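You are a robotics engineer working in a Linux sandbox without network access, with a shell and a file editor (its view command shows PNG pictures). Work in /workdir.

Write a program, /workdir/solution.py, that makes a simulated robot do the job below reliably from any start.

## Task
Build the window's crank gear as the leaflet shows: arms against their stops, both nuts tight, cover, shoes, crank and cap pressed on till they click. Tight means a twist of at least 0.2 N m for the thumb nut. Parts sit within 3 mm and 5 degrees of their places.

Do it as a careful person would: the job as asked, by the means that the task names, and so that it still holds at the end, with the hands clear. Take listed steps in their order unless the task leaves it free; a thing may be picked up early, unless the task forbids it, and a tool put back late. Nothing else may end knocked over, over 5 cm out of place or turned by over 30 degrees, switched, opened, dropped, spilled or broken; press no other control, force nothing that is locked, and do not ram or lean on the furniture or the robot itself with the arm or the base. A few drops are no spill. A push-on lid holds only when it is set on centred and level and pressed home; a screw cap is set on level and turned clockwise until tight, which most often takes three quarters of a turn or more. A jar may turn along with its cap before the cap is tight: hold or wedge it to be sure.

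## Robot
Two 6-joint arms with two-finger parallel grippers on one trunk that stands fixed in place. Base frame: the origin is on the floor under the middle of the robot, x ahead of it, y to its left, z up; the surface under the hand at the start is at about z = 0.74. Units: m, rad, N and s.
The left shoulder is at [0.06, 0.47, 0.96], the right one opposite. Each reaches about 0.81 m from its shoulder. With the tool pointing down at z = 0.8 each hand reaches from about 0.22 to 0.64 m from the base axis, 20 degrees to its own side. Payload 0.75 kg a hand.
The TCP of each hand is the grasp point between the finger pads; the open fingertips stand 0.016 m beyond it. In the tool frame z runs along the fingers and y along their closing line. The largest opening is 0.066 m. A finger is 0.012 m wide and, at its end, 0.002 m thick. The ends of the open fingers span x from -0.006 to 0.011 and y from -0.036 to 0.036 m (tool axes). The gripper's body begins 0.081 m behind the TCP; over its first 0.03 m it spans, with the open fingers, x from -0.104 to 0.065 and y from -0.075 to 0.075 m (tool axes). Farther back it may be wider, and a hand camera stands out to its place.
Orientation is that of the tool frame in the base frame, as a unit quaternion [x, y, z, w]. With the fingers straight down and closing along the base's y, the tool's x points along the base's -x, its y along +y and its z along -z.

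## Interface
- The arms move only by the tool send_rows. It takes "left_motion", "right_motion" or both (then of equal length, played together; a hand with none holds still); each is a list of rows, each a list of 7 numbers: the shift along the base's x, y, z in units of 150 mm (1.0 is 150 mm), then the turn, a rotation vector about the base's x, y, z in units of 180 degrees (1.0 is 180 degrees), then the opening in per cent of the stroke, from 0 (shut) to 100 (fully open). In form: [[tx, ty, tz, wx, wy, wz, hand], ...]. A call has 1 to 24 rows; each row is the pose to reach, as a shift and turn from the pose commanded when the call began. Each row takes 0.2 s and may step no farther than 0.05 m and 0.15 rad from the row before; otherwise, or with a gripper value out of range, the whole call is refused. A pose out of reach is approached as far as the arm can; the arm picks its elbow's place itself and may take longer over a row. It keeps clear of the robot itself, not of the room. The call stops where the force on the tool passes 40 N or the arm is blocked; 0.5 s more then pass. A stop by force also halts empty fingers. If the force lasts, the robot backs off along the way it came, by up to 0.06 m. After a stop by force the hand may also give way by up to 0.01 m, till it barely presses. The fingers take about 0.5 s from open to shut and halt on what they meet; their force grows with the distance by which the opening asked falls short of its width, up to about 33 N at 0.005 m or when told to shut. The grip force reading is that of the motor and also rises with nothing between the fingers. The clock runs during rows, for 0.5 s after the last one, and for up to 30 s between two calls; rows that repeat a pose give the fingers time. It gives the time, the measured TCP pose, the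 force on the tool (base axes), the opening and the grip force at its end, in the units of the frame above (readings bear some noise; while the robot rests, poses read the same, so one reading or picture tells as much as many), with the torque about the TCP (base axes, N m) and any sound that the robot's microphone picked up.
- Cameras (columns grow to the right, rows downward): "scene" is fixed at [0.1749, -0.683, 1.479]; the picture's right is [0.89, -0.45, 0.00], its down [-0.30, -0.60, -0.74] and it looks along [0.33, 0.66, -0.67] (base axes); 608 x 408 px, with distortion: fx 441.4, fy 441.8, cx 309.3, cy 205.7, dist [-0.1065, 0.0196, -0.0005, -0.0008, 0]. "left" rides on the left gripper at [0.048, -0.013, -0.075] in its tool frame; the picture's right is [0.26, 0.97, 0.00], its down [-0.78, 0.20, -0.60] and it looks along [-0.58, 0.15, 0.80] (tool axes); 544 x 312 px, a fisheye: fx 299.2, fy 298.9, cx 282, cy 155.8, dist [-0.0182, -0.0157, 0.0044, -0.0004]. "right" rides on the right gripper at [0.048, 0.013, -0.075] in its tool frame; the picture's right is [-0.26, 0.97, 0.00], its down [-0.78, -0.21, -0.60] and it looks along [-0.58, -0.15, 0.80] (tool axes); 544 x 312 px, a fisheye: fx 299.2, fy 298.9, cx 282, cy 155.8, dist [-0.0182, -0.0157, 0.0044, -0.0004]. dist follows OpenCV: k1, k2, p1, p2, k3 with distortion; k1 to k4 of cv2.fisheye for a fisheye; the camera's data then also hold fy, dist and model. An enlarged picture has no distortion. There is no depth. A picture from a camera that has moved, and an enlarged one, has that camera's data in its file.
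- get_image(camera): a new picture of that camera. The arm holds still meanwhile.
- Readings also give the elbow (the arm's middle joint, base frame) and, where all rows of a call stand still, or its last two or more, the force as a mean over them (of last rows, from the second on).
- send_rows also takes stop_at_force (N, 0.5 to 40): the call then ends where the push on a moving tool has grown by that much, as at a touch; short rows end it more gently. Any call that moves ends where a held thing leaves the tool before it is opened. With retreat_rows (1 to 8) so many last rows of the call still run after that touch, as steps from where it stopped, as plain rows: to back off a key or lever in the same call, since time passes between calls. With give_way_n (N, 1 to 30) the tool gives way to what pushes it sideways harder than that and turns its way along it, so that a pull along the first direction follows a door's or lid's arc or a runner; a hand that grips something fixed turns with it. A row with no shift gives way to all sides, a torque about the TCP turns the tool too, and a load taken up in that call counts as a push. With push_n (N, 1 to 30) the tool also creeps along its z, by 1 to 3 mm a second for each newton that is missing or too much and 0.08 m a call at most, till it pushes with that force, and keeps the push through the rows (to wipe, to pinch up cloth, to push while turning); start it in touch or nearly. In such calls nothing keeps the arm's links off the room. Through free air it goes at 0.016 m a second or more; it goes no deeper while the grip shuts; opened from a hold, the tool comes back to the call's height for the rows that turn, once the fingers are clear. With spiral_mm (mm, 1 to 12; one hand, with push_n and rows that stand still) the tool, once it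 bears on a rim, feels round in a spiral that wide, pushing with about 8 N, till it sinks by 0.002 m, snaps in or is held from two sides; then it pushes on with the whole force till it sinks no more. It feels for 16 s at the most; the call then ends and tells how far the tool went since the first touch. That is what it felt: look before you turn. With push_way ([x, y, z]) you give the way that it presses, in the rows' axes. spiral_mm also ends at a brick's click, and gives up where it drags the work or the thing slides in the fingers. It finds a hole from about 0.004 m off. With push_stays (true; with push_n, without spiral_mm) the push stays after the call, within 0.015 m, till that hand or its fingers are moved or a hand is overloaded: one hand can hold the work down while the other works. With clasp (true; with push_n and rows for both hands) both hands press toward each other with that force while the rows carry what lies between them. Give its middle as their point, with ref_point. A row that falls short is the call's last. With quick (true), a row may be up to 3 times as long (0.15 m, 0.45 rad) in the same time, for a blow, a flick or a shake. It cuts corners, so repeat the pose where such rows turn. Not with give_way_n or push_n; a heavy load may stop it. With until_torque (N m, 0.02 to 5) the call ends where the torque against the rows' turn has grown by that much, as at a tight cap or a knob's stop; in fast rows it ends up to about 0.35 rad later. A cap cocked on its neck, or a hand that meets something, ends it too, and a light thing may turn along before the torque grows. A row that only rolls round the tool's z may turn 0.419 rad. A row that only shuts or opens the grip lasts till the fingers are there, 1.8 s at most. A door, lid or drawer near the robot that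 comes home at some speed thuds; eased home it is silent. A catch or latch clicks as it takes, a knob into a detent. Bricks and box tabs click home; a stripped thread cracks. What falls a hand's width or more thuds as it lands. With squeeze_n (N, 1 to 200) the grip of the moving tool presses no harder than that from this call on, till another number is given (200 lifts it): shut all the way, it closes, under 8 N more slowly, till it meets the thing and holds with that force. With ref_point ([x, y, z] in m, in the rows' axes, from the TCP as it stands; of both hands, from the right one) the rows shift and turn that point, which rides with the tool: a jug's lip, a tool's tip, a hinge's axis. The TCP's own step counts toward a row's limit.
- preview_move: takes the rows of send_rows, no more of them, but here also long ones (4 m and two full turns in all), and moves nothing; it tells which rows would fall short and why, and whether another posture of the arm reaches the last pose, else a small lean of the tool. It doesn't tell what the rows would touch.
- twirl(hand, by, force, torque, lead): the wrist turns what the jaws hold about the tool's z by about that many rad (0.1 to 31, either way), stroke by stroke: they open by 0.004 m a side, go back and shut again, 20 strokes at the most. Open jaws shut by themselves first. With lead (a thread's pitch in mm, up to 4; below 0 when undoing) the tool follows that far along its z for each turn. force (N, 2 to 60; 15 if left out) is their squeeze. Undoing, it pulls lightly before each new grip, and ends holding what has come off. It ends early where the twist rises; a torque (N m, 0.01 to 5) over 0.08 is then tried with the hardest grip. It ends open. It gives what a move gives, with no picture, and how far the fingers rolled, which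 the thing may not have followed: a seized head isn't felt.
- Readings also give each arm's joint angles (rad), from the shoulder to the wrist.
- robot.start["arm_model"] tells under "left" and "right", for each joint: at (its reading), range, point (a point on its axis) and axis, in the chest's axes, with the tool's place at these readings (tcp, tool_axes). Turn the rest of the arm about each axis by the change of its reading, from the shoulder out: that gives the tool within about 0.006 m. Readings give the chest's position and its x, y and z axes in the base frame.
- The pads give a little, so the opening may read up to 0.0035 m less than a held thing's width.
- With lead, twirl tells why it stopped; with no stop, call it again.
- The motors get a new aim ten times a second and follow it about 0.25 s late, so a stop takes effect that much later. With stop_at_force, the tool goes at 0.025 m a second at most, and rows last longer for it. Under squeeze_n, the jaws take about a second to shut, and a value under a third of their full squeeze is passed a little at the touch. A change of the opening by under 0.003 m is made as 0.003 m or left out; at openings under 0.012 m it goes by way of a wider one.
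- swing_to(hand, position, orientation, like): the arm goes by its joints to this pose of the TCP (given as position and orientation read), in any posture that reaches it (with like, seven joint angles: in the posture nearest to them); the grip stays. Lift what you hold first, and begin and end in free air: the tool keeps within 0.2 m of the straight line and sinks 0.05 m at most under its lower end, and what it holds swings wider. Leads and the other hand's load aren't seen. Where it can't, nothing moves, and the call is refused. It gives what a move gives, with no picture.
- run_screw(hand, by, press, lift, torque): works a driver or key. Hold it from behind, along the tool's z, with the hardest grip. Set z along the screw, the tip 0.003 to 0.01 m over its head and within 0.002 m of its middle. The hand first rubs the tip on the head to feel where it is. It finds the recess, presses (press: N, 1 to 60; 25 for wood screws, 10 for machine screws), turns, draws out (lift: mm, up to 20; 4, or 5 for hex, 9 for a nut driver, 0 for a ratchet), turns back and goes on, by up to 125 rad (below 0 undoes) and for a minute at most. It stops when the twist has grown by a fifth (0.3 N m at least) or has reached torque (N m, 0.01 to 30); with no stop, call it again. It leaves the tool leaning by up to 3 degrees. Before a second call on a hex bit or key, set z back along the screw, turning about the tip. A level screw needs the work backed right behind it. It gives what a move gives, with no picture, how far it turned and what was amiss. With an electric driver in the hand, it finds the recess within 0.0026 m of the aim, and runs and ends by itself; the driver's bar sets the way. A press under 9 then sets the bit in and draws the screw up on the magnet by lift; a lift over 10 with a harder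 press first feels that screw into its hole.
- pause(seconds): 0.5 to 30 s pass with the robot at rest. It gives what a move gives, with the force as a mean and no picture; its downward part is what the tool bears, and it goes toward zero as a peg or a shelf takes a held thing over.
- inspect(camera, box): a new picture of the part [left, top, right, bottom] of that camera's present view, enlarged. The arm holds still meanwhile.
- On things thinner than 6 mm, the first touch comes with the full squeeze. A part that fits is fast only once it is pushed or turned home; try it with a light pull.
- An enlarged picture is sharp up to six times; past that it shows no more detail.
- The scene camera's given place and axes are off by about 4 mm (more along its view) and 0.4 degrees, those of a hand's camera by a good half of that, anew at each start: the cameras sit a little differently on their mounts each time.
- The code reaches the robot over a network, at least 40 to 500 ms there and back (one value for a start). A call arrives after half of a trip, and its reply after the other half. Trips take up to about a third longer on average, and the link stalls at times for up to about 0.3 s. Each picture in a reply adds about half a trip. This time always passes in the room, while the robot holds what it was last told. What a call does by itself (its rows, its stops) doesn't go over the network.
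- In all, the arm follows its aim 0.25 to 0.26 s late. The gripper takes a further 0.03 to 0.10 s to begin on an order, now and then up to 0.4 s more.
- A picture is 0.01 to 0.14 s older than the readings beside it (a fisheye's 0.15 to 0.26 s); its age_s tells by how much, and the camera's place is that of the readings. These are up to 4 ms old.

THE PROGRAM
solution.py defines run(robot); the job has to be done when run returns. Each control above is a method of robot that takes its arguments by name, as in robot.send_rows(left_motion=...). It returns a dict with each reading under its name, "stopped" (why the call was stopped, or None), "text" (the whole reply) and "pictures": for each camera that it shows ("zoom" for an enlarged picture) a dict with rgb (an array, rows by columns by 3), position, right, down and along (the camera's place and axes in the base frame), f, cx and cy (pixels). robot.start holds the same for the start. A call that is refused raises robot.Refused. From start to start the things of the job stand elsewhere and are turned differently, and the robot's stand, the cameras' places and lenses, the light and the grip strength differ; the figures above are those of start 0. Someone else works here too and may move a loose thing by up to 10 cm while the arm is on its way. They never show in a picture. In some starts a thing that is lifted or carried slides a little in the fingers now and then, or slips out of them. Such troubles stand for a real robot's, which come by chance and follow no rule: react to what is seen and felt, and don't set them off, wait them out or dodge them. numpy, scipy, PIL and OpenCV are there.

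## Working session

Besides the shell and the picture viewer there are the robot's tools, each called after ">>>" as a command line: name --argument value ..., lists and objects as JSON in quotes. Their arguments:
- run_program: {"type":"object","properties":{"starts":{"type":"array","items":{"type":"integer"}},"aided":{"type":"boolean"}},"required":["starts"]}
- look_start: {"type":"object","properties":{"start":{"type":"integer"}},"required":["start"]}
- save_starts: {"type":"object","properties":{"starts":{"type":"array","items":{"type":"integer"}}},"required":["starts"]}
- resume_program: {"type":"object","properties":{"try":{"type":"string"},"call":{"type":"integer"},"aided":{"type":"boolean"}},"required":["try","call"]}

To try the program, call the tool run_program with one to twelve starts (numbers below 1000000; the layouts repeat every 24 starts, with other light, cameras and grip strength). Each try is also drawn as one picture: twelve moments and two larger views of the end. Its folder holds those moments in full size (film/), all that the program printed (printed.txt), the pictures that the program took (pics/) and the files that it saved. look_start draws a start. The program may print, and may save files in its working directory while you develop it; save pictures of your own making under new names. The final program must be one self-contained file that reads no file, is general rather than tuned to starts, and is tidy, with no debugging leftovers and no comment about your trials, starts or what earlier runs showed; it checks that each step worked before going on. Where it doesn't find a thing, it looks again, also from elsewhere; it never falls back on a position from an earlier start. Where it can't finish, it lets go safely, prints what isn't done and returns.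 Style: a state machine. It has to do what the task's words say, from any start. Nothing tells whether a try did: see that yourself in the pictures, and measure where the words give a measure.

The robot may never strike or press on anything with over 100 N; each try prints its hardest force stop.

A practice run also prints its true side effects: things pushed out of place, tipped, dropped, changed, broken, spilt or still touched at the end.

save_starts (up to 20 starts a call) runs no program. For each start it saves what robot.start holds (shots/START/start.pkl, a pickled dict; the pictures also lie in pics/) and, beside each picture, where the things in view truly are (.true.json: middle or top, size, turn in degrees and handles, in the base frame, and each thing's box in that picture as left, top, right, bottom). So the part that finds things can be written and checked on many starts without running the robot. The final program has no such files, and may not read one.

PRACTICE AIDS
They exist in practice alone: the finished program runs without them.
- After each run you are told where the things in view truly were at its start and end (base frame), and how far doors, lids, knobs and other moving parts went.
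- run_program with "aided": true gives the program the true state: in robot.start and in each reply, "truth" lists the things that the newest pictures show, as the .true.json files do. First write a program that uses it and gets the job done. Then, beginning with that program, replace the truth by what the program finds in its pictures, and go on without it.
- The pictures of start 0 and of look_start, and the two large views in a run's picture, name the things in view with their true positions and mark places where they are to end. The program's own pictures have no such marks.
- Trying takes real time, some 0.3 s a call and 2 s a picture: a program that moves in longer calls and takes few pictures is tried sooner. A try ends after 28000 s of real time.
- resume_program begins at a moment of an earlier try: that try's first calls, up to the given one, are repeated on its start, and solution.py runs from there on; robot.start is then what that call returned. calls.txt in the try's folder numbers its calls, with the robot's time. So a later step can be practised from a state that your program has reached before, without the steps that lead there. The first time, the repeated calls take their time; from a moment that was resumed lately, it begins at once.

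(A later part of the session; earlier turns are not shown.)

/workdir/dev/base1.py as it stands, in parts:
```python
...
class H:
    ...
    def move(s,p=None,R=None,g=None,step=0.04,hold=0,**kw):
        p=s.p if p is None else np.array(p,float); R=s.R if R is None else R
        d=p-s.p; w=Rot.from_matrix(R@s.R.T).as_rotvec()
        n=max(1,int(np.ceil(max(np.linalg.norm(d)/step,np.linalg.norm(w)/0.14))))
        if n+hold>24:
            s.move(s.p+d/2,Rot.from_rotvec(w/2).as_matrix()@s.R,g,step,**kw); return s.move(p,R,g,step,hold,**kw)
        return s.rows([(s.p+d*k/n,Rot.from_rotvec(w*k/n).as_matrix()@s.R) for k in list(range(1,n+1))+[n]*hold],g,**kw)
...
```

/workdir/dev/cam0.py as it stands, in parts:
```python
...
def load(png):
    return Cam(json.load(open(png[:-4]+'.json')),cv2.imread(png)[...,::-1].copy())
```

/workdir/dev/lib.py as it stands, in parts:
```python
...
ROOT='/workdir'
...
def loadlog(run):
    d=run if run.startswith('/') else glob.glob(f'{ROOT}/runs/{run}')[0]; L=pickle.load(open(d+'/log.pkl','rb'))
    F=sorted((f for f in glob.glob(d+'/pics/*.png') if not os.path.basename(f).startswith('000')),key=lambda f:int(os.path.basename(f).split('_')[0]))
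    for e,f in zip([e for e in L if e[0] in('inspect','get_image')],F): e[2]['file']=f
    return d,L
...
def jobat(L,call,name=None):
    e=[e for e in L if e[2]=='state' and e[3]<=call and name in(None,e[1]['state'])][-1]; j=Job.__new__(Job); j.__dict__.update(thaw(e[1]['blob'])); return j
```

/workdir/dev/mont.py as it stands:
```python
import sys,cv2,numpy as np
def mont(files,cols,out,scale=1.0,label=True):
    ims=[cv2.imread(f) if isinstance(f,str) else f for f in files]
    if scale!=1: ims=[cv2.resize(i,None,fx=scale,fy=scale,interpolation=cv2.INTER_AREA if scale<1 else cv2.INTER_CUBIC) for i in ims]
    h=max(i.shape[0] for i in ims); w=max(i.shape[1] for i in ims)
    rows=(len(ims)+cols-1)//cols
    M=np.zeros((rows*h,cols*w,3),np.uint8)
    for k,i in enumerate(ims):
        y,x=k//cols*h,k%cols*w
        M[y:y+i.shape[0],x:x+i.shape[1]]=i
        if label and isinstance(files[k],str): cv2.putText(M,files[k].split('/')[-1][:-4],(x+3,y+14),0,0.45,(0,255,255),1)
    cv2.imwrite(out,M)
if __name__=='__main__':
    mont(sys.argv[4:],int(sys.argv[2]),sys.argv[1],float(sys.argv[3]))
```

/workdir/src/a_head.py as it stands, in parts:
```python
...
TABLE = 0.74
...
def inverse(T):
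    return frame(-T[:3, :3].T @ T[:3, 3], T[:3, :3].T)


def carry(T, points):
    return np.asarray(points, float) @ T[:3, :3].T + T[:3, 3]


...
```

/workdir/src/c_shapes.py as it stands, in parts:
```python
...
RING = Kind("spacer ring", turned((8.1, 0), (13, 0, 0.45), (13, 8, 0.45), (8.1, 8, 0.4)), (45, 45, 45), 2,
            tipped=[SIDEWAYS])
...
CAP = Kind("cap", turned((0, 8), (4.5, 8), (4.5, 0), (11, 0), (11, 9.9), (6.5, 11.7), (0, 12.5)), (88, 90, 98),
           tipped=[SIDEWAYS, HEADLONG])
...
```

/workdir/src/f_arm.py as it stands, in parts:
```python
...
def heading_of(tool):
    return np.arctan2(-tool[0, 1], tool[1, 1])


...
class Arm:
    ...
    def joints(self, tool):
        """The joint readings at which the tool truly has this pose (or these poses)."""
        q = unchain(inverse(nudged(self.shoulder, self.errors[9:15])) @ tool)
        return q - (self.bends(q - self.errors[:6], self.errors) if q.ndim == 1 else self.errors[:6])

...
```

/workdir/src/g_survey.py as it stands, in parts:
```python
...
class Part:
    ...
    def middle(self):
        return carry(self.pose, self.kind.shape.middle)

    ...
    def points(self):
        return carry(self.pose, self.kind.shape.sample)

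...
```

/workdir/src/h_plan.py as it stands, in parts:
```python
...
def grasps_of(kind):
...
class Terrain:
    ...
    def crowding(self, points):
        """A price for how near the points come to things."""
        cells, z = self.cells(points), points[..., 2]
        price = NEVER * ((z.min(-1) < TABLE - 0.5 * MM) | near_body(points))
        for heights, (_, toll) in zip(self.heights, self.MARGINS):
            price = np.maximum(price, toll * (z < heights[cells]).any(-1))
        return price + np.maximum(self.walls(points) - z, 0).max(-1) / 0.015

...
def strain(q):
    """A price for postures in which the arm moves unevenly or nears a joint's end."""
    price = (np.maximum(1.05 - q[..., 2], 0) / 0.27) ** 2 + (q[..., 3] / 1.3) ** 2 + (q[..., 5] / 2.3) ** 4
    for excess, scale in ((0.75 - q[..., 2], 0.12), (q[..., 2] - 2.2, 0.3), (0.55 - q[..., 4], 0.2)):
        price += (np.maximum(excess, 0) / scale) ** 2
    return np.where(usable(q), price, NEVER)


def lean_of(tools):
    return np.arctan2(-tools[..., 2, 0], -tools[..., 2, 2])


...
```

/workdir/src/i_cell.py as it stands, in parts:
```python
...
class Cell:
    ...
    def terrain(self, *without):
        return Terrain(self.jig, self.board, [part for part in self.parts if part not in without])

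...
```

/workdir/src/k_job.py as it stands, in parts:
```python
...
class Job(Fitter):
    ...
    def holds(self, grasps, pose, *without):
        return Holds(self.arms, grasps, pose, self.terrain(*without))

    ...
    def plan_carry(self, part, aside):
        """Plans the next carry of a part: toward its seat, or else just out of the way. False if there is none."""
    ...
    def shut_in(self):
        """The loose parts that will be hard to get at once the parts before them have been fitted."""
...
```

```bash
cd /workdir && cat src/k_job.py; cat dev/rec.py dev/mk.py dev/lib.py
```

```text
# ---------------------------------------------------------------- the job

SWEEP = [(x, y, 0) for x in (-0.27, -0.09, 0.09, 0.27) for y in (-0.17, 0, 0.13)]
PATIENCE = 8                            # setbacks that one seat may cost


class Job(Fitter):
    """The state machine: each state does one thing and returns the next.

    Leads are places to look at for missing parts, suspects are seats whose parts may have been turned,
    and tolls make a grasp dearer each time it fails."""

    def __init__(self, robot):
        super().__init__(robot)
        self.seats, self.seat, self.chosen, self.move = leaflet(), None, None, None
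        self.aside, self.direct = False, False
        self.leads, self.surveyed, self.suspects, self.askew = [], False, [], set()
        self.tolls, self.setbacks, self.nudges = collections.Counter(), collections.Counter(), collections.Counter()

    def run(self):
        state = self.begin
        while state:
            checkpoint(self, state)  # dev
            try:
                state = state()
            except Setback as trouble:
                print(trouble)
                note("SETBACK", text=str(trouble))  # dev
                self.setbacks[self.seat] += 1
                state = self.recover if self.setbacks[self.seat] < PATIENCE + 4 else self.report

    def holds(self, grasps, pose, *without):
        return Holds(self.arms, grasps, pose, self.terrain(*without))

    def seat_holds(self, seat, *without):
        """The holds for fitting a part, where an awkward posture weighs more than elsewhere."""
        pose, headroom = raised(self.jig.pose @ seat.pose, seat.drop), max(0.04, seat.gates[0] + 0.015)
        holds = Holds(self.arms, grasps_of(seat.kind), pose, self.terrain(*without), headroom)
        holds.prices = 1.5 * holds.prices + [0 if grasp.firm else NEVER for grasp in holds.grasps]
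        return holds

    def tolls_on(self, grasps):
        return np.array([[self.tolls[arm, grasp] + 0.7 * (arm is not self.busy) for grasp in grasps] for arm in self.arms])

    def best_hold(self, grasps, part):
        """The best way to get at a part without moving it."""
        holds = self.holds(grasps, part.pose, part)
        self.move = holds.to(holds, self.tolls_on(grasps))
        if self.move.price > NEVER:
            raise Setback(f"the fingers have no room at the {part.kind.name}")
        return self.move

    def plan_carry(self, part, aside):
        """Plans the next carry of a part: toward its seat, or else just out of the way. False if there is none."""
        seat = self.seat if part.kind is self.seat.kind else next(s for s in self.seats if s.kind is part.kind and not s.part)
        start = self.holds(grasps_of(part.kind), part.pose, part)
        self.move, price, self.direct = route(part, start, self.seat_holds(seat, part), self.terrain(part),
                                              self.tolls_on(start.grasps), not aside)
        self.chosen, self.aside = part, aside
        return price < NEVER / 2

    def shut_in(self):
        """The loose parts that will be hard to get at once the parts before them have been fitted."""
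        found = []
        for part in self.parts:
            before = list(itertools.takewhile(lambda seat: seat.kind is not part.kind, self.seats))
            later = [p for p in self.parts if p is not part and all(seat.kind is not p.kind for seat in before)]
            then = Terrain(self.jig, self.board, later + [Part(seat.kind, self.jig.pose @ seat.pose) for seat in before])
            prices = [Holds(self.arms, grasps_of(part.kind), part.pose, terrain).prices.min()
                      for terrain in (self.terrain(part), then)]
            if prices[1] > prices[0] + DETOUR:
                found.append(part)
        return found

    def forget(self, part):
        """Takes a part off the list, to be looked for anew."""
        if part.seat:
            part.seat.part = None
        self.parts.remove(part)
        place = np.r_[part.middle[:2], TABLE + 0.01]
        self.leads, self.surveyed = [(place, swing) for swing in (0, 0.7, -0.7)], False

    def settle(self):
        """Takes the chosen part to be on its seat, until that has been checked."""
        part, seat = self.chosen, self.seat
        part.seat, seat.part = seat, part
        part.pose = raised(self.move.goal, THREAD * (part.kind is NUT) - seat.drop)

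    # ------------------------------------------------------------ states

    def begin(self):
        for arm in self.arms:
            arm.wake()
            arm.park()
        return self.survey

    def survey(self):
        """Looks over the whole bench from the scene camera."""
        self.rest()
        plan = self.overview()
        if not self.jig:
            self.find_jig(plan)
            self.find_board()
        places = self.find_parts(plan)
        self.leads, self.surveyed = [(place, 0) for place in (*places, *carry(self.jig.pose, SWEEP))], True
        note("survey", n=len(self.parts))  # dev
        return self.choose

    def search(self):
        """Follows a lead with a hand's camera."""
        place, swing = self.leads.pop(0)
        view = self.view_of(place, 0.25, swing)
        if view:
            self.scan(view, place, 0.55 - 0.02 * min(4, self.setbacks[self.seat]))
        return self.choose

    def choose(self):
        """Decides what comes next."""
        self.chosen = self.move = None
        if self.setbacks[self.seat] >= PATIENCE:
            return self.finish
        if not self.jig or self.missing() and (self.leads or not self.surveyed):
            return self.search if self.leads else self.survey
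        unchecked = [seat for seat in self.seats if seat.part and not seat.done]
        if unchecked:
            self.seat = unchecked[0]
            return self.check
        if self.suspects:
            return self.align
        return self.pick if any(not seat.done for seat in self.seats) else self.finish

    def pick(self):
        """Picks the next seat, the harder of a pair first, and the part to be moved for it."""
        def price(part, seat):
            start, goal = starts[part], goals[seat]
            on_jig = part.points[:, 2].min() > TABLE + 0.005
            return min(start.to(goal).price, start.prices.min() + goal.prices.min() + DETOUR) - 100 * on_jig

        self.seat = next(seat for seat in self.seats if not seat.done)
        kind = self.seat.kind
        if self.seat is self.seats[0] and any(self.plan_carry(part, aside=True) for part in self.shut_in()):
            return self.look
        starts = {p: self.holds(grasps_of(kind), p.pose, p) for p in self.parts if p.kind is kind and not p.seat}
        if not starts:
            self.surveyed = False
            raise Setback(f"no {kind.name} is to be seen")
        goals = {seat: self.seat_holds(seat, *starts) for seat in self.seats if seat.kind is kind and not seat.done}
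        seats = sorted(goals, key=lambda seat: -goals[seat].prices.min())
        parts = min(itertools.permutations(starts), key=lambda order: price(order[0], seats[0]) / 5 + sum(map(price, order, seats)))
        self.seat = seats[0]
        if any(self.plan_carry(part, aside=False) for part in parts):
            return self.look
        for part in sorted(self.parts, key=lambda p: norm(p.points - parts[0].middle).min()):
            if not part.seat and self.holds(grasps_of(kind), parts[0].pose, parts[0], part).prices.min() < NEVER / 2:
                if part is not parts[0] and self.plan_carry(part, aside=True):
                    return self.look
        self.chosen, self.move = parts[0], None
        raise Setback(f"there is no way to take the {kind.name} to its place")

    def look(self):
        """Looks at the chosen part from near by, and plans its carry anew."""
        part = self.chosen
        self.engage(self.move.arm)
        self.spot(part)
        if not self.plan_carry(part, self.aside):
            return self.choose
        note("=====", kind=part.kind.name, moves=[(self.move.arm.side, round(float(self.move.price), 1))] + [('mat', 0)] * (not self.direct), lean=float(np.degrees(lean_of(self.move.start @ self.move.grasp.pose))))  # dev
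        return self.fetch

    def fetch(self):
        self.take(self.chosen, self.move)
        return self.fit if self.direct else self.hand_on

    def hand_on(self):
        """Sets the part down on the mat, to be taken anew."""
        self.set_down(self.move.goal)
        self.setbacks[self.seat] += 0.4
        return self.choose

    def fit(self):
        """Puts the held part on its seat. One that snaps on is pressed while it is still in the fingers."""
        seat, arm = self.seat, self.busy
        goal = raised(self.move.goal, -seat.drop)
        if self.insert(seat, goal) < 3 * MM and seat.kind is NUT:
            raise Setback("the thumb nut missed its thread")
        self.settle()
        if seat.kind in SNAPS:
            arm.press(self.tool_for(frame(self.carried()[:3, 3], goal[:3, :3])), (8, 11, 14, 16))
            seat.fast = arm.clicks > 0
        if seat.kind in (LEVER, SHOE) and seat.fast:
            self.swing(seat)
        self.let_go()
        self.settle()
        return self.check

    def check(self):
        """Looks whether the part sits where it should, and whether it still has to be made fast."""
        seat, part, kind = self.seat, self.seat.part, self.seat.kind
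        self.chosen, self.move, goal = part, None, self.jig.pose @ seat.pose
        doubt = level_doubt(0.0004, 0.002, 0.015, 0.04 if kind.period else 1e-4)
        doubt[:3, :3] += (0.002 * (kind is SHOE)) ** 2 * np.outer(goal[:3, 1], goal[:3, 1])
        near = self.busy and norm(self.busy.tool()[:3, 3] - part.middle) < 0.09
        pose = self.examine(part, doubt, part.pose[:3, 3] - UP * (0.05 if kind in (CRANK, CAP) else 0), near)
        locked = seat.fast and kind in (NUT, *SNAPS)
        if pose is None and not locked:
            self.forget(part)
            raise Setback(f"the {kind.name} is not on its seat")
        pose = goal if pose is None else pose
        height = pose[2, 3] - goal[2, 3]
        if not seat.fast:
            part.pose = raised(goal, height) if kind is NUT else pose
            return self.screw if kind is NUT else self.press
        if height > 2.2 * MM and not locked:
            part.pose, part.seat, seat.part = pose, None, None
            self.setbacks[seat] += 1
            return self.choose
        part.pose = frame([*(pose if kind is SHOE else goal)[:2, 3], goal[2, 3]], rot_z(yaw_of(pose)))
        seat.done = True
        if kind in (CRANK, CAP):
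            self.suspects = [s for sort in (CRANK, SHOE) for s in self.seats if s.kind is sort]
        return self.choose

    def screw(self):
        nut, goal = self.seat.part, self.jig.pose @ self.seat.pose
        if nut.pose[2, 3] > goal[2, 3] + 0.7 * MM:
            self.run_down(nut, goal)
        self.tighten(nut, goal)
        self.seat.fast = True
        return self.check

    def press(self):
        seat = self.seat
        seat.fast = self.press_home(seat.part, self.best_hold(presses_of(seat.kind), seat.part))
        if not seat.fast:
            raise Setback(f"the {seat.kind.name} does not click")
        seat.part.pose = frame([*seat.part.pose[:2, 3], (self.jig.pose @ seat.pose)[2, 3]], seat.part.pose[:3, :3])
        return self.check

    def align(self):
        """Sees to it that the crank points as shown, or that a toothed arm is against its stop."""
        self.seat = seat = self.suspects[0]
        self.chosen = part = seat.part
        pivot, _ = self.swing_of(seat, part.pose)
        pose = self.examine(part, level_doubt(6e-4, 6e-4, 0.01, 0.06 if part.kind is CRANK else 0.03), pivot)
        part.pose = part.pose if pose is None else pose
        note("align", kind=part.kind.name, turn=float(self.swing_of(seat, part.pose)[1]), seen=pose is not None)  # dev
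        if pose is not None and abs(self.swing_of(seat, pose)[1]) < (0.035 if part.kind is CRANK else 0.012):
            self.askew.discard(self.suspects.pop(0))
        elif pose is None or self.nudges[seat] >= 4:
            self.askew.add(self.suspects.pop(0))
        else:
            self.nudges[seat] += 1
            self.grab(part, self.best_hold(nudges_of(part.kind), part))
            self.swing(seat)
            self.let_go()
        return self.choose

    def recover(self):
        """Frees the hand, and gives up what is no longer known."""
        arm, move, part, seat = self.busy, self.move, self.chosen, self.seat
        if self.part and not part.seat:
            if seat.kind in (LEVER, SPINDLE, SHOE) and self.setbacks[seat] > 1:
                self.suspects = [s for s in self.seats if s.kind is LEVER and s.done
                                 and not any(t.part and t.guide and t.guide[0] is s for t in self.seats)]
            if arm.width >= arm.girth:
                self.put_back(move.start @ move.grasp.pose)
            elif self.direct and norm((self.carried() - move.goal)[:2, 3]) < 0.012:
                self.drop_load()
                self.settle()
        if self.part:
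            self.drop_load()
            if part.seat and not part.seat.done:
                self.settle()
        if move:
            self.tolls[move.arm, move.grasp] += 2
        if part in self.parts and not part.seat:
            self.forget(part)
        if arm:
            arm.ease()
            arm.glide(raised(arm.tool(), 0.01), opening=min(STROKE, arm.width + 0.008), stride=0.01)
        return self.choose

    def finish(self):
        self.rest()
        return self.report

    def report(self):
        undone = [seat.kind.name for seat in self.seats if not seat.done or seat in self.askew]
        print("Not done: " + ", ".join(undone) if undone else "The crank gear is built.")


def run(robot):
    return devrun(Rec(robot))  # dev
    Job(robot).run()


import pickle, time, traceback, os, io
LOG = []
def strip(r):
    r = dict(r)
    if r.get('pictures'): r['pictures'] = {k: {a: b for a, b in p.items() if a != 'rgb'} for k, p in r['pictures'].items()}
    return r
class Rec:
    n = 0; pics = 0; clock = 0; truth = None
    def __init__(s, robot): s.robot = robot; s.start = robot.start; s.Refused = robot.Refused; LOG.append(('start', {}, strip(robot.start), 0))
    def __getattr__(s, n):
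        f = getattr(s.robot, n)
        def g(**kw):
            r = f(**kw); Rec.n += 1; LOG.append((n, kw, strip(r), Rec.n)); Rec.clock = r.get('clock', Rec.clock)
            if n not in ('get_image','inspect') and (r.get('stopped') or extra(r)): note('event', text=str(extra(r))[:110])
            return r
        return g
_vi = View.__init__
def _vinit(s, p): _vi(s, p); s.call = Rec.n
View.__init__ = _vinit
def fmt(v):
    if isinstance(v, np.ndarray): return '[' + ' '.join(f'{x:.1f}' for x in v.ravel() * (1e3 if np.abs(v).max(initial=0) < .5 else 1)) + ']'
    if isinstance(v, float): return f'{v*1e3:.1f}m' if abs(v) < .1 else f'{v:.2f}'
    return str(v)
def note(tag, view=None, items=(), **kw):
    line = f'{Rec.n} {Rec.clock:.0f}s {tag} ' + ' '.join(f'{k}={fmt(v)}' for k, v in kw.items() if v is not None)
    with open('notes.txt', 'a') as f: f.write(line + '\n')
    if view is not None: kw.update(call=view.call, cam=view.pose.copy(), q=getattr(view, 'q', None), items=[(k.name, p.copy()) for k, p in items], blockers=[T for _, T in view.blockers])
    LOG.append(('note', kw, tag, Rec.n))
def save(): pickle.dump(LOG, open('log.pkl', 'wb'))
def extra(r): return [l for l in r['text'].splitlines() if not l.startswith(('left_','right_','clock','chest','left joints','right joints','stops so far','truth'))] or None
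def all_grasps(): return [g for k in KINDS for g in grasps_of(k)] + [g for k in SNAPS for g in presses_of(k)] + [g for k in (LEVER, CRANK) for g in nudges_of(k)]
class Freezer(pickle.Pickler):
    def persistent_id(s, o):
        if isinstance(o, Kind): return ('kind', o.name)
        if isinstance(o, Rec): return ('robot', 0)
        if isinstance(o, Grasp): return ('grasp', (o.kind.name, o.pose.tolist(), o.width, o.opening))
        if isinstance(o, type) and globals().get(o.__name__) is o and o.__module__ == Part.__module__: return ('class', o.__name__)
def thaw(blob, robot=None):
    class U(pickle.Unpickler):
        def persistent_load(s, k):
            t, v = k
            if t == 'grasp': return min((g for g in all_grasps() if g.kind.name == v[0]), key=lambda g: np.abs(g.pose - v[1]).sum() + abs(g.width - v[2]) + abs(g.opening - v[3]))
            return robot if t == 'robot' else globals()[v] if t == 'class' else next(k for k in KINDS + [JIG] if k.name == v)
    return U(io.BytesIO(blob)).load()
def checkpoint(job, state):
    b = io.BytesIO(); Freezer(b).dump({k: v for k, v in job.__dict__.items() if k != 'begin'})
    LOG.append(('note', dict(state=state.__name__, blob=b.getvalue()), 'state', Rec.n))
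    with open('notes.txt', 'a') as f: f.write(f'{Rec.n} @{state.__name__}\n')
    if state.__name__ == 'pick': save()
RESUME = None
def devrun(robot):
    try:
        if RESUME:
            run, call, name = RESUME; L = pickle.load(open(f'/workdir/runs/{run}/log.pkl', 'rb')); d = [e[1] for e in L if e[2] == 'state' and e[3] == call and e[1]['state'] == name][0]
            first = dict(L[0][2]); first['pictures'] = {k: dict(p, rgb=np.zeros((408, 608, 3) if k == 'scene' else (312, 544, 3), np.uint8)) for k, p in first['pictures'].items()}
            robot.start = first; Rec.n = call
            job = Job(robot); job.__dict__.update(thaw(d['blob'], robot)); job.begin = getattr(job, name)
        else: job = Job(robot)
        globals()['JOB'] = job
        job.run()
    except Exception: note('EXC', t=traceback.format_exc()); print(traceback.format_exc()[-500:])
    finally: save()
import sys,glob
"""mk.py [final | resume RUN CALL STATE | extra files]"""
src=''.join(open(f).read() for f in sorted(glob.glob('/workdir/src/*.py'))); a=sys.argv[1:]
if a[:1]==['final']: src=''.join(l for l in src.splitlines(True) if not l.rstrip().endswith('# dev'))
else:
    src+=open('/workdir/dev/rec.py').read()
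    if a[:1]==['resume']: src+=f'RESUME=({a[1]!r},{a[2]},{a[3]!r})\n'; a=a[4:]
    for f in a: src+=open(f).read()
open('/workdir/solution.py','w').write(src); compile(src,'solution.py','exec'); print(len(src.splitlines()),'lines')
import glob,json,pickle,os,sys,time
ROOT='/workdir'
def source(skip=()): return ''.join(open(f).read() for f in sorted(glob.glob(ROOT+'/src/*.py')) if os.path.basename(f)[0] not in skip)
for _f in sorted(glob.glob(ROOT+'/src/*.py')): exec(compile(open(_f).read(),_f,'exec'))
from mont import mont
def loadview(png):
    d=json.load(open(png[:-4]+'.json')); d['rgb']=cv2.imread(png)[...,::-1]; return View(d)
def draw(view,items,scale=2,crop=None,gamma=0.8):
    im=cv2.resize((255*(view.rgb[...,::-1]/255.)**gamma).astype(np.uint8),None,fx=scale,fy=scale,interpolation=cv2.INTER_CUBIC)
    cols=[(0,0,255),(0,255,0),(255,0,255),(0,255,255),(255,255,0)]
    for k,(s,T) in enumerate(items):
        P,_=view.outline(s,T,[b for b in items if b[1] is not T],3000)
        for u in view.project(carry(T,P)): cv2.circle(im,tuple(int(round(x)) for x in ((u+.5)*scale-.5)*4),2,cols[k%5],-1,shift=2)
    if crop is not None:
        c=(view.project(crop[0])*scale).astype(int); w,h=crop[1:]; im=cv2.getRectSubPix(im,(w,h),(float(c[0]),float(c[1])))
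    return im
np.set_printoptions(precision=2,suppress=True,linewidth=170)
def loadlog(run):
    d=run if run.startswith('/') else glob.glob(f'{ROOT}/runs/{run}')[0]; L=pickle.load(open(d+'/log.pkl','rb'))
    F=sorted((f for f in glob.glob(d+'/pics/*.png') if not os.path.basename(f).startswith('000')),key=lambda f:int(os.path.basename(f).split('_')[0]))
    for e,f in zip([e for e in L if e[0] in('inspect','get_image')],F): e[2]['file']=f
    return d,L
def logview(d,e):
    p=dict(list(e[2]['pictures'].values())[0]); p['rgb']=cv2.imread(e[2]['file'])[...,::-1]; return View(p)
def note(*a,**k): pass
def checkpoint(*a): pass
def thaw(blob):
    g=dict(globals()); s=open(ROOT+'/dev/rec.py').read(); exec(s[s.index('def all_grasps'):s.index('def checkpoint')],g); g['io']=__import__('io'); return g['thaw'](blob)
def jobat(L,call,name=None):
    e=[e for e in L if e[2]=='state' and e[3]<=call and name in(None,e[1]['state'])][-1]; j=Job.__new__(Job); j.__dict__.update(thaw(e[1]['blob'])); return j
```

```bash
cd /workdir; for s in 5 25 2 9; do echo "--- $s"; awk '/kind=cover/{f=1} f{print; n++} n>44{exit}' runs/022_start$s/notes.txt | grep -v -E 'take|landed|sight|spot|@' | cut -c1-170 | head -26; done
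```

```text
--- 5
858 1679s ===== kind=cover moves=[('left', 5.1)] lean=34.88
869 1696s closed width=[58.6] want=59.0m
871 1698s study score=0.89 twist=[0.1 -0.6 0.4 -2.1 -4.6 -9.2] lscore=0.89 width=[58.6]
873 1702s study score=0.85 twist=[0.1 -0.6 0.3 -3.0 -4.4 -9.3] lscore=0.86 width=[58.6]
875 1704s study score=0.86 twist=[0.1 -0.9 0.4 -2.3 -7.8 -9.9] lscore=0.86 width=[58.6]
875 1704s guide score=0 twist=[0.0 0.0 0.0 0.0 0.0 0.0] count=0 aside=[0.0 0.0 72.0]
881 1714s down planned=13.5m off=[1.3 0.6 15.0 -6.2 -5.1 0.9] force=[-4.7 3.2 0.4]
882 1716s down planned=10.0m off=[0.4 -1.7 8.9 -2.3 4.0 1.5] force=[-7.0 3.2 0.3]
883 1717s down planned=6.5m off=[0.0 -2.1 4.5 0.2 5.7 -1.5] force=[-1.8 0.7 0.8]
884 1718s down planned=3.0m off=[0.3 -2.0 2.8 -0.6 3.5 -3.0] force=[-3.2 3.1 2.3]
885 1720s down planned=-0.5m off=[0.7 -1.8 0.9 -1.8 2.2 -3.7] force=[-3.4 1.5 2.4]
886 1721s down planned=-4.0m off=[1.6 -0.9 1.0 -6.8 -0.9 -1.7] force=[-8.8 4.0 5.2]
887 1724s press want=8 off=[-1.5 2.2 -1.6 40.0 -22.7 -17.6] force=[-0.8 -0.5 11.4] clicks=0
888 1726s press want=11 off=[-1.8 2.4 -1.5 52.7 -29.5 -20.9] force=[-5.9 0.8 15.6] clicks=0
889 1728s press want=14 off=[-1.8 2.6 -2.0 72.8 -35.9 -30.1] force=[-8.2 2.1 20.7] clicks=0
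890 1730s press want=16 off=[-1.6 2.9 -2.8 88.1 -45.9 -34.7] force=[1.2 -2.7 24.1] clicks=0
894 1735s check score=0.90 twist=[-3.5 0.7 -1.5 -3.0 -23.5 -20.6] misfit=64.8m
905 1754s press want=5 off=[-1.3 0.8 -1.7 -2.8 6.1 2.5] force=[2.9 -1.9 5.5] clicks=0
906 1756s press want=10 off=[-1.5 1.0 -1.9 -3.2 8.6 6.1] force=[1.4 -1.4 10.1] clicks=0
907 1758s press want=15 off=[-1.5 1.1 -2.1 -10.1 20.5 9.2] force=[-0.4 0.0 14.1] clicks=0
908 1760s press want=19 off=[-1.9 0.8 -2.0 -3.8 26.8 11.5] force=[-1.8 2.0 17.7] clicks=0
909 1762s press want=23 off=[-1.9 0.8 -2.1 -7.0 33.7 14.1] force=[-2.2 0.3 21.0] clicks=0
910 1764s press want=27 off=[-2.2 0.8 -2.1 -7.3 37.6 17.1] force=[-1.0 0.8 23.7] clicks=0
911 1766s press want=31 off=[-2.4 0.8 -2.3 -9.2 43.1 20.6] force=[8.1 -6.6 30.4] clicks=0
912 1768s press want=35 off=[-2.6 1.2 -2.4 -12.1 50.4 23.4] force=[0.4 0.4 29.7] clicks=0
914 1772s SETBACK text=the cover does not click
--- 25
828 1607s ===== kind=cover moves=[('left', 1.2)] lean=24.22
839 1624s closed width=[58.3] want=59.0m
841 1626s study score=0.91 twist=[-0.2 0.4 -0.3 -4.8 -2.4 -1.5] lscore=0.90 width=[58.3]
843 1629s study score=0.77 twist=[-0.2 0.3 -0.4 -4.7 -4.1 -1.6] lscore=0.77 width=[58.3]
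845 1632s study score=0.81 twist=[-0.2 0.3 -0.3 -4.8 -1.5 -1.8] lscore=0.81 width=[58.3]
845 1632s guide score=0 twist=[0.0 0.0 0.0 0.0 0.0 0.0] count=0 aside=[0.0 0.0 72.0]
851 1642s down planned=13.5m off=[1.9 1.2 15.4 -4.5 -1.1 -1.3] force=[-10.6 9.1 -0.1]
852 1644s down planned=10.0m off=[1.8 1.5 12.8 -6.2 -3.7 3.9] force=[-3.4 2.9 3.0]
853 1646s down planned=6.5m off=[1.9 1.7 12.4 -10.6 -1.9 4.3] force=[-2.8 3.1 5.1]
854 1648s press want=8 off=[-5.0 3.3 -12.8 38.9 -6.7 -19.1] force=[-6.0 2.8 3.6] clicks=0
858 1653s check score=0.70 twist=[-2.1 0.2 2.3 36.1 -0.8 -31.1] misfit=0.34
869 1671s press want=5 off=[0.8 -0.2 -0.7 1.9 -5.3 3.2] force=[8.2 -6.8 7.8] clicks=0
870 1673s press want=10 off=[0.2 0.0 -0.9 12.1 -15.9 -5.6] force=[2.1 -2.5 11.2] clicks=0
871 1675s press want=15 off=[-0.4 0.1 -1.1 18.2 -18.8 -12.7] force=[4.8 -4.7 15.2] clicks=0
872 1677s press want=19 off=[-1.3 0.9 -1.3 25.9 -19.2 -17.5] force=[6.1 -4.8 17.4] clicks=0
873 1679s press want=23 off=[-1.6 0.9 -1.4 27.8 -18.0 -18.6] force=[4.6 -4.9 23.7] clicks=0
874 1681s press want=27 off=[-2.3 0.8 -1.4 42.3 -19.2 -28.8] force=[7.0 -7.0 26.0] clicks=0
875 1683s press want=31 off=[-2.4 0.8 -1.6 47.0 -21.3 -29.7] force=[5.2 -5.4 31.7] clicks=0
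876 1685s press want=35 off=[-2.5 0.6 -1.6 56.8 -16.5 -33.5] force=[-4.9 1.1 31.4] clicks=0
878 1688s SETBACK text=the cover does not click
881 1692s check score=0.82 twist=[-1.5 -0.1 -3.2 -37.6 1.9 7.8] misfit=0.60
--- 2
758 1630s ===== kind=cover moves=[('right', 2.5)] lean=30.03
769 1649s closed width=[58.1] want=59.0m
771 1652s study score=0.92 twist=[-0.5 0.9 0.4 6.6 -8.3 2.9] lscore=0.92 width=[58.1]
773 1655s study score=0.90 twist=[-0.5 0.9 0.4 7.1 -7.0 4.2] lscore=0.80 width=[58.1]
775 1658s study score=0.85 twist=[-0.4 0.8 0.5 10.0 1.5 4.8] lscore=0.85 width=[58.1]
775 1658s guide score=0 twist=[0.0 0.0 0.0 0.0 0.0 0.0] count=0 aside=[0.0 0.0 72.0]
780 1668s down planned=15.5m off=[-0.7 0.9 14.0 -0.1 1.3 -0.3] force=[4.6 2.7 1.7]
781 1670s down planned=12.0m off=[-0.6 1.3 12.0 -0.6 3.5 -1.0] force=[-2.9 -2.6 0.9]
782 1671s down planned=8.5m off=[0.2 0.9 8.3 3.5 0.5 -1.4] force=[2.5 2.0 2.0]
783 1673s down planned=5.0m off=[-0.1 1.6 4.5 0.6 3.3 -0.1] force=[0.5 0.0 1.6]
784 1674s down planned=1.5m off=[-0.8 0.7 1.6 0.4 1.6 -0.9] force=[-1.3 -1.9 2.6]
785 1676s down planned=-2.0m off=[-0.3 0.2 1.4 5.6 3.1 -4.4] force=[1.7 0.1 5.0]
786 1678s down planned=-5.5m off=[-0.3 0.3 1.2 7.7 3.8 -5.0] force=[-3.6 -5.2 9.1]
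787 1680s event text=['heard: snap']
787 1680s press want=8 off=[-0.5 -0.5 -0.8 -24.7 -20.8 14.7] force=[1.3 2.5 11.2] clicks=1
791 1686s check score=0.92 twist=[0.2 0.1 0.5 2.7 -7.0 9.2] misfit=0.28
793 1694s ===== kind=shoe moves=[('right', 0.9), ('mat', 0)] lean=29.92
814 1731s closed width=[16.7] want=18.0m
816 1733s study score=0.75 twist=[0.1 0.0 0.2 -0.5 -14.9 0.0] lscore=0.75 width=[16.7]
818 1739s study score=0.77 twist=[0.1 -0.0 0.3 7.1 -20.4 -0.0] lscore=0.77 width=[16.7]
--- 9
774 1458s ===== kind=cover moves=[('left', 1.5)] lean=24.31
785 1474s closed width=[58.1] want=59.0m
787 1476s study score=0.92 twist=[0.4 -0.7 0.1 -1.3 -1.1 -2.8] lscore=0.92 width=[58.1]
789 1480s study score=0.86 twist=[0.4 -0.7 0.1 -1.4 -1.0 -3.0] lscore=0.86 width=[58.1]
791 1481s study score=0.86 twist=[0.4 -0.7 0.1 -1.5 0.8 -3.0] lscore=0.87 width=[58.1]
791 1481s guide score=0 twist=[0.0 0.0 0.0 0.0 0.0 0.0] count=0 aside=[0.0 0.0 72.0]
796 1489s down planned=15.5m off=[-0.5 -1.2 13.1 2.1 4.7 -5.8] force=[-3.1 2.1 1.3]
797 1491s down planned=12.0m off=[-0.1 -1.0 10.9 1.9 3.1 -6.3] force=[-1.2 1.5 1.8]
798 1492s down planned=8.5m off=[0.4 -0.4 8.1 0.0 2.3 -4.2] force=[-0.6 0.8 1.8]
799 1494s down planned=5.0m off=[0.7 -0.3 4.0 -0.5 2.2 -4.8] force=[0.0 -0.3 2.6]
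800 1495s down planned=1.5m off=[0.5 0.7 2.1 -0.8 -0.6 -4.9] force=[1.7 -1.3 2.1]
801 1496s down planned=-2.0m off=[0.7 1.2 1.8 -2.4 -1.8 -3.4] force=[-0.8 1.9 6.4]
802 1499s press want=8 off=[-0.6 0.8 -0.4 10.6 -6.3 -12.2] force=[-6.5 3.2 10.8] clicks=0
803 1500s event text=['heard: snap']
803 1500s press want=11 off=[-0.6 0.6 -1.4 20.5 -15.0 -15.2] force=[7.1 -6.3 13.1] clicks=1
807 1505s check score=0.95 twist=[-0.6 -0.5 0.1 -7.3 3.3 -5.9] misfit=0.24
812 1520s ===== kind=shoe moves=[('right', 0.9)] lean=24.16
823 1534s closed width=[16.7] want=18.0m
825 1536s study score=0.68 twist=[0.2 0.1 0.2 -1.3 -5.6 0.0] lscore=0.69 width=[16.7]
827 1538s study score=0.74 twist=[0.1 0.2 0.2 10.1 -4.9 -0.0] lscore=0.75 width=[16.7]
829 1541s study score=0.72 twist=[0.1 0.2 0.2 5.6 -4.7 0.0] lscore=0.64 width=[16.7]
829 1541s guide score=0.58 twist=[1.0 -0.1 0.5 0.6 0.3 5.4] count=343 aside=[1.2 -0.1 9.4]
```

```bash
cd /workdir && grep -n -E '@|=====|SETBACK|spot' runs/022_start7/notes.txt | head -24 | cut -c1-160; cat > dev/a_tmp.py <<'E'
from lib import *
d,L=loadlog('022_start7')
e=[e for e in L if e[2]=='state' and e[1]['state']=='pick'][0]
j=jobat(L,e[3],'pick'); j.seat=j.seats[0]
t=time.time(); S=j.shut_in(); print(time.time()-t,[(p.kind.name,p.middle) for p in S])
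for p in S:
    t=time.time(); print(j.plan_carry(p,True), j.move.price, j.move.arm.side, j.move.goal[:3,3], time.time()-t)
    st=j.holds(grasps_of(p.kind),p.pose,p); print(np.round(st.prices,1))
E
cd dev && python a_tmp.py
```

```text
1:0 @begin
2:5 @survey
5:17 @choose
6:17 @pick
7:17 @look
8:29 109s spot score=0.80 twist=[0.9 -1.2 -0.3 -1.1 -1.4 0.0] misfit=0.37 ev=[112] flip=False
9:29 @choose
10:29 @pick
11:29 @look
12:31 119s spot score=0.82 twist=[0.1 1.1 -0.1 -1.5 -0.4 0.0] misfit=0.38 ev=[71] flip=False
13:31 119s ===== kind=bearing moves=[('left', 0.2)] lean=17.07
14:31 @fetch
21:44 @fit
26:53 155s peck spot=[0.0 0.0] was=[0.8 1.3 1.6] now=[0.1 0.9 -0.9] force=[2.3 -1.0 3.0]
27:54 158s peck spot=[0.0 0.0] was=[0.1 0.9 -0.9] now=[1.3 -0.1 -3.8] force=[-10.9 9.2 2.2]
30:57 @check
33:58 @choose
34:58 @pick
35:58 @look
36:61 169s spot score=0.88 twist=[0.6 -1.1 0.1 -0.2 -2.7 0.0] misfit=0.48 ev=[103, 17] flip=False
37:61 169s ===== kind=bushing moves=[('left', 2.2)] lean=30.25
38:61 @fetch
45:74 @fit
50:83 206s peck spot=[0.0 0.0] was=[-1.4 -0.4 0.3] now=[-0.4 -0.4 -1.3] force=[-0.7 0.9 2.5]
3.467127561569214 [('spacer ring', array([0.63, 0.04, 0.74]))]
True 7.040273751722016 left [ 0.38 -0.1   0.74] 2.5996735095977783
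[[1001.  1000.6 1000.  1000.  1000.  1000.1 1000.2 1000.3 1000.7    3.8 1003.3 1001.  1001.  1001.  1001.  1001.  1001.  1001.  1001.  1001.     7.9 1001.2 1001.
  1001.  1001.7 1002.1 1002.7 1001.  1001.  1001.  1001.  1001.  1001.  1001.  1001. ]
 [1001.  1000.6 1000.  1000.  1000.  1000.1 1000.2 1000.3 1000.7 1001.7 1003.3 1001.  1001.  1001.  1001.  1001.  1001.  1001.  1001.  1001.  1002.7 1001.2 1001.
  1001.  1001.7 1002.1 1002.7 1001.  1001.  1001.  1001.  1001.  1001.  1001.  1001. ]]
```

```bash
cd /workdir && cat > dev/a_tmp2.py <<'E'
from lib import *
for run in sorted(glob.glob(ROOT+'/runs/02[12]_*')):
    L=pickle.load(open(run+'/log.pkl','rb'))
    e=[e for e in L if e[2]=='state' and e[1]['state']=='choose'][0]
    j=jobat(L,e[3],'choose')
    print(run[-11:], len(j.parts), ' '.join(f'{p.kind.name.split()[-1][:4]}{p.merit:.2f}' for p in sorted(j.parts,key=lambda p:p.merit)[:6]), [np.round(p.middle[:2],3) for p in j.parts if p.kind is CAP or p.kind.name=='cap'])
E
cd dev && python a_tmp2.py; cat see.py tr.py
```

```text
/021_start0 17 cran0.60 cap0.64 spin0.66 arm0.74 ring0.76 arm0.78 [array([0.47, 0.13])]
/021_start1 17 spin0.67 cap0.70 arm0.74 cran0.75 ring0.78 arm0.80 [array([0.46, 0.23])]
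/021_start2 17 cap0.61 spin0.68 cran0.72 arm0.77 arm0.78 ring0.81 [array([0.41, 0.14])]
/021_start4 17 cap0.63 bear0.71 nut0.71 cran0.71 arm0.72 ring0.73 [array([0.42, 0.05])]
/022_start0 17 cran0.60 cap0.64 spin0.66 arm0.74 ring0.76 arm0.78 [array([0.47, 0.13])]
022_start10 17 spin0.62 cap0.67 cran0.69 arm0.71 arm0.74 ring0.77 [array([0.39, 0.1 ])]
022_start11 17 cap0.64 spin0.65 arm0.71 arm0.72 shoe0.72 ring0.74 [array([0.4, 0.1])]
/022_start2 17 cap0.61 spin0.68 cran0.72 arm0.77 arm0.78 ring0.81 [array([0.41, 0.14])]
022_start25 17 spin0.69 cap0.70 arm0.70 cran0.75 arm0.76 ring0.76 [array([0.46, 0.2 ])]
022_start28 17 cran0.66 spin0.69 cap0.70 arm0.71 arm0.75 plat0.79 [array([0.42, 0.04])]
/022_start3 15 cran0.66 spin0.70 arm0.75 arm0.79 ring0.81 plat0.81 []
/022_start5 17 spin0.66 cap0.70 cran0.72 arm0.75 ring0.77 ring0.77 [array([0.55, 0.26])]
/022_start6 17 cap0.66 spin0.69 cran0.70 arm0.76 arm0.77 ring0.79 [array([0.33, 0.12])]
/022_start7 17 arm0.58 cap0.65 spin0.66 arm0.67 shoe0.78 shoe0.78 [array([0.43, 0.23])]
/022_start8 17 cap0.68 spin0.70 nut0.72 ring0.74 ring0.74 arm0.76 [array([0.44, 0.13])]
/022_start9 17 arm0.62 arm0.63 spin0.67 coll0.69 cap0.71 cran0.74 [array([0.46, 0.07])]
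"""see.py RUN call[:tag] ...  -> /tmp/m.png ; options s=scale w=width h=height raw=1 c=cols"""
from lib import *
KN={k.name:k for k in KINDS+[JIG]}
def picfiles(d,L):
    return {e[3]:e for e in L if e[0] in('inspect','get_image') and 'file' in e[2]}
def noteview(d,L,n,P=None):
    P=P or picfiles(d,L); v=logview(d,P[n['call']]); v.pose=n['cam']; v.q=n['q']
    e=P[n['call']]; side=e[1]['camera']
    w=[x[2][side+'_gripper_width'] for x in L if x[0] in('send_rows','swing_to','pause','start') and x[3]<=n['call']][-1] if side!='scene' else 0
    v.blockers=[(finger_shape(w),T) for T in n['blockers']]; v.width=w; return v
if __name__=='__main__':
    o=dict(a.split('=') for a in sys.argv[2:] if '=' in a); d,L=loadlog(sys.argv[1]); P=picfiles(d,L); ims=[]
    s=float(o.get('s',3)); w=int(o.get('w',400)); h=int(o.get('h',330)); c=int(o.get('c',3))
    for a in [a for a in sys.argv[2:] if '=' not in a]:
        call,_,tag=a.partition(':'); N=[e for e in L if e[0]=='note' and e[1].get('call')==int(call) and e[2].startswith(tag)]
        n=N[0][1]; v=noteview(d,L,n,P); items=[(KN[k].shape,T) for k,T in n['items']]
        mid=carry(items[0][1],items[0][0].middle if 'o' not in o else np.zeros(3)) if items else None
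        for it in ([[],items] if o.get('raw')=='2' else [[]] if o.get('raw') else [items]):
            im=draw(v,it,s,(mid,w,h) if w else None); cv2.putText(im,f'{call} {N[0][2]}',(3,14),0,.5,(0,255,255),1); ims.append(im)
    while len(ims)%c: ims.append(ims[0]*0)
    cv2.imwrite('/tmp/m.png',np.vstack([np.hstack(ims[i:i+c]) for i in range(0,len(ims),c)]))
"""tr.py RUN FROM TO NAME.. : true poses (jig frame, mm) whenever they change"""
from lib import *
d,L=loadlog(sys.argv[1]); a,b=int(sys.argv[2]),int(sys.argv[3]); last={}
J=jobat(L,10**6).jig.pose
T0=[t for t in L[0][2]['truth'] if 'jig' in t['name'] or 'gear base' in t['name']] if isinstance(L[0][2].get('truth'),list) else []
for e in L:
    if e[0]!='note' and e[2].get('truth') and e[3]<=b:
        tt=e[2]['truth']; tt=tt['things'] if isinstance(tt,dict) else tt
        for t in tt:
            if any(n in t['name'] for n in sys.argv[4:]):
                p=carry(inverse(J),t['centre'])*1e3; key=t['name']; v=np.r_[p,t.get('turn',t.get('yaw_deg',0)),t.get('tilt_deg',t.get('tilt',0)) or 0]
                if not any(np.abs(v-w).max()<0.6 for w in last.setdefault(key,[])):
                    last[key]=last[key][-1:]+[v]
                    if e[3]>=a: print(e[3],key[-8:],v.round(1))
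```

```bash
cd /workdir && cat > dev/a_tmp.py <<'E'
from lib import *
d,L=loadlog('022_start7')
j=jobat(L,29,'pick'); j.seat=j.seats[0]
p=[p for p in j.parts if p.kind is RING and p.middle[0]>.6][0]; print(p.middle*1e3, carry(inverse(j.jig.pose),p.middle)*1e3)
print(j.shut_in(), j.plan_carry(p,True), j.move.price)
T=j.terrain(p); arm=j.arms[0]; print(arm.errors*1e3)
for g in grasps_of(RING):
    tools=p.pose@RING.turns@g.pose
    ok=(tools[:,2,2]<-0.55)&(np.abs(tools[:,2,1])<.45)
    if not ok.any() or lean_of(tools[0])<0.55: continue
    q=arm.joints(tools); qa=arm.joints(tools+0.04*np.outer([0,0,1,0],[0,0,0,1])); s=np.maximum(strain(q),.6*strain(qa))
    P=g.points@np.swapaxes(tools[:,:3,:3],1,2)+tools[:,None,:3,3]; c=T.crowding(P)
    k=np.argsort(s)[:5]; print(g.firm, round(np.degrees(lean_of(tools[0]))), 'strain',s[k].round(1),'elbow',q[k,2].round(2),'crowd',c[k].round(1),'minz',round((P[k[0],:,2].min()-TABLE)*1e3,1))
E
cd dev && python a_tmp.py
```

```text
[627.61  36.53 743.62] [28.09 92.82  3.62]
[] False 1000.063918465282
[  3.26  -7.4    0.96 -17.5   -7.19   1.03   0.36   0.74   0.02  -4.58   4.79   1.96  -3.06   8.51   0.64  -1.3    3.57   3.29  -4.13   2.36   1.98]
True 35 strain [1000. 1000. 1000. 1000. 1000.] elbow [0.19 0.19 0.19 0.19 0.19] crowd [0.  0.  0.  0.  0.3] minz 0.4
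True 40 strain [1000. 1000. 1000. 1000. 1000.] elbow [0.19 0.19 0.19 0.19 0.19] crowd [   0. 1000. 1000. 1000. 1000.] minz 0.4
True 45 strain [1000. 1000. 1000. 1000. 1000.] elbow [0.19 0.19 0.19 0.19 0.19] crowd [   1. 1000. 1000. 1000. 1000.] minz 0.4
True 50 strain [1000. 1000. 1000. 1000. 1000.] elbow [0.28 0.19 0.19 0.19 0.19] crowd [1000. 1000. 1000. 1000. 1000.] minz 0.4
False 45 strain [1000. 1000. 1000. 1000. 1000.] elbow [0.19 0.19 0.19 0.19 0.19] crowd [1000. 1000. 1000. 1000. 1000.] minz -0.7
```

>>> look_start --start 7

```text
clock: 0.0
left_position: [0.3223, 0.2676, 1.0756]
left_orientation: [0.001, 1.0, 0.007, -0.007]
left_contact_force: [-1.0, 0.6, -0.4]
left_wrist_torque: [0.01, -0.01, -0.01]
left_gripper_width: 0.0661
left_finger_force: 0.0
left_joint angles: [0.658, -0.08, 0.0, 1.613, -0.002, 1.628, 0.656]
left_elbow: [0.0881, 0.4481, 1.2643]
right_position: [0.3489, -0.0433, 1.0027]
right_orientation: [-0.004, 1.0, -0.01, -0.007]
right_contact_force: [0.7, 0.5, -0.2]
right_wrist_torque: [0.02, 0.05, 0.01]
right_gripper_width: 0.0661
right_finger_force: 0.1
right_joint angles: [0.976, 0.616, 0.0, 0.85, 0.002, 1.702, 0.967]
right_elbow: [0.1841, -0.2862, 1.1711]
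chest position: [-0.0, -0.0001, 0.96]
chest axes: [[1.0, 0.0, 0.0], [0.0, 1.0, 0.0], [0.0, 0.0, 1.0]]
pictures: runs/023_start7/pics/000_scene.png, runs/023_start7/pics/000_right.png, runs/023_start7/pics/000_left.png
```

View /workdir/runs/023_start7/pics/000_scene.png

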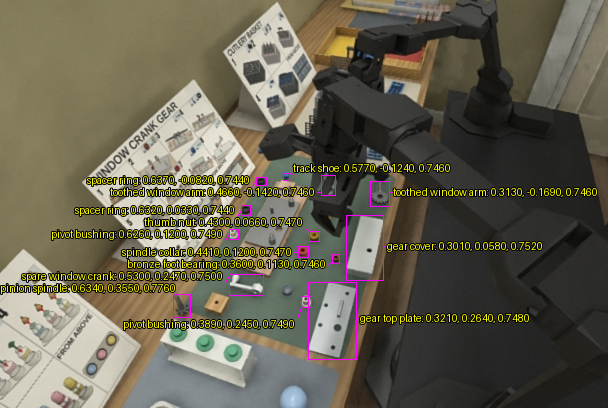

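```bash
cd /workdir && cat > dev/a_tmp.py <<'E'
from lib import *
d,L=loadlog('022_start7')
for call in (17,29):
  j=jobat(L,call,'pick'); j.seat=j.seats[0]
  p=[p for p in j.parts if p.kind is RING and p.middle[0]>.6 and p.middle[1]>0][0]
  T=j.terrain(p); arm=j.arms[0]; print(call, p.middle*1e3, arm.shoulder[:3,3], [a.side for a in j.trained])
  for g in grasps_of(RING)[6:11]:
    tools=p.pose@RING.turns@g.pose
    q=arm.joints(tools); qa=arm.joints(tools+0.04*np.outer([0,0,1,0],[0,0,0,1])); s=np.maximum(strain(q),.6*strain(qa))
    P=g.points@np.swapaxes(tools[:,:3,:3],1,2)+tools[:,None,:3,3]; c=T.crowding(P)
    k=np.argsort(-q[:,2])[:5]; k.sort(); print(round(np.degrees(lean_of(tools[0]))),'head',np.degrees([heading_of(t) for t in tools[k]]).round(),'strain',s[k].round(1),'elbow',q[k,2].round(2),'pitch',q[k,4].round(2),'crowd',c[k].round(1))
E
cd dev && python a_tmp.py
```

```text
17 [626.66  37.73 743.88] [0.06 0.47 0.96] []
30 head [-0.  8. 15. 23. 30.] strain [1000. 1000. 1000. 1000. 1000.] elbow [0.2 0.2 0.2 0.2 0.2] pitch [1.16 1.21 1.28 1.34 1.41] crowd [0. 0. 0. 0. 0.]
35 head [-53. -45. -38. -30. -23.] strain [1000. 1000. 1000. 1000. 1000.] elbow [0.47 0.55 0.57 0.55 0.48] pitch [0.8  0.73 0.71 0.73 0.8 ] crowd [0.3 0.3 1.  1.  0.3]
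40 head [-53. -45. -38. -30. -23.] strain [1000. 1000. 1000. 1000. 1000.] elbow [0.7  0.76 0.77 0.76 0.71] pitch [0.6  0.52 0.5  0.52 0.59] crowd [   0.3    4.  1000.  1000.     4. ]
45 head [-53. -45. -38. -30. -23.] strain [1.1 1.4 1.6 1.4 1.1] elbow [0.84 0.89 0.91 0.89 0.85] pitch [0.44 0.36 0.32 0.35 0.44] crowd [   1. 1000. 1000. 1000. 1000.]
50 head [-53. -45. -38. -30. -23.] strain [   1.8 1000.  1000.  1000.     1.9] elbow [0.95 0.99 1.01 1.   0.95] pitch [0.34 0.22 0.16 0.21 0.33] crowd [1000. 1000. 1000. 1000. 1000.]
29 [627.61  36.53 743.62] [0.06 0.47 0.96] ['left']
30 head [-0.  7. 15. 22. 30.] strain [1000. 1000. 1000. 1000. 1000.] elbow [0.19 0.19 0.19 0.19 0.19] pitch [1.16 1.22 1.28 1.34 1.41] crowd [0. 0. 0. 0. 0.]
35 head [ -0.  30. -45. -38. -30.] strain [1000. 1000. 1000. 1000. 1000.] elbow [0.19 0.19 0.34 0.39 0.34] pitch [1.1  1.4  0.84 0.8  0.84] crowd [0.  0.3 1.  4.  4. ]
40 head [-53. -45. -38. -30. -23.] strain [1000. 1000. 1000. 1000. 1000.] elbow [0.59 0.65 0.67 0.65 0.59] pitch [0.65 0.58 0.55 0.58 0.65] crowd [   1.    4. 1000. 1000.    4.]
45 head [-53. -45. -38. -30. -23.] strain [1000. 1000. 1000. 1000. 1000.] elbow [0.76 0.81 0.83 0.81 0.76] pitch [0.48 0.4  0.36 0.4  0.48] crowd [   1.    4. 1000. 1000. 1000.]
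50 head [-53. -45. -38. -30. -23.] strain [1000. 1000. 1000. 1000. 1000.] elbow [0.87 0.92 0.94 0.92 0.87] pitch [0.36 0.25 0.19 0.25 0.36] crowd [1000. 1000. 1000. 1000. 1000.]
```

```bash
cd /workdir && cat > dev/a_tmp.py <<'E'
from lib import *
d,L=loadlog('022_start7')
print([r for r in L[0][2]['arm_model']['left']['range']])
j=jobat(L,29,'pick')
p=[p for p in j.parts if p.kind is RING and p.middle[0]>.6 and p.middle[1]>0][0]; arm=j.arms[0]
for g in grasps_of(RING)[7:11]:
    tools=p.pose@RING.turns@g.pose; q=arm.joints(tools); k=np.argsort(-q[:,2])[:5]; k.sort(); print(q[k,1])
E
cd dev && python a_tmp.py
```

```text
[[-3.05433, 3.05433], [-1.81514, 1.22173], [0.0, 0.0], [0.03491, 3.10669], [-3.05433, 3.05433], [-1.8326, 2.19911], [-3.05433, 3.05433]]
[1.44 1.43 1.37 1.35 1.37]
[1.27 1.24 1.23 1.24 1.27]
[1.21 1.18 1.17 1.18 1.21]
[1.17 1.15 1.14 1.15 1.17]
```

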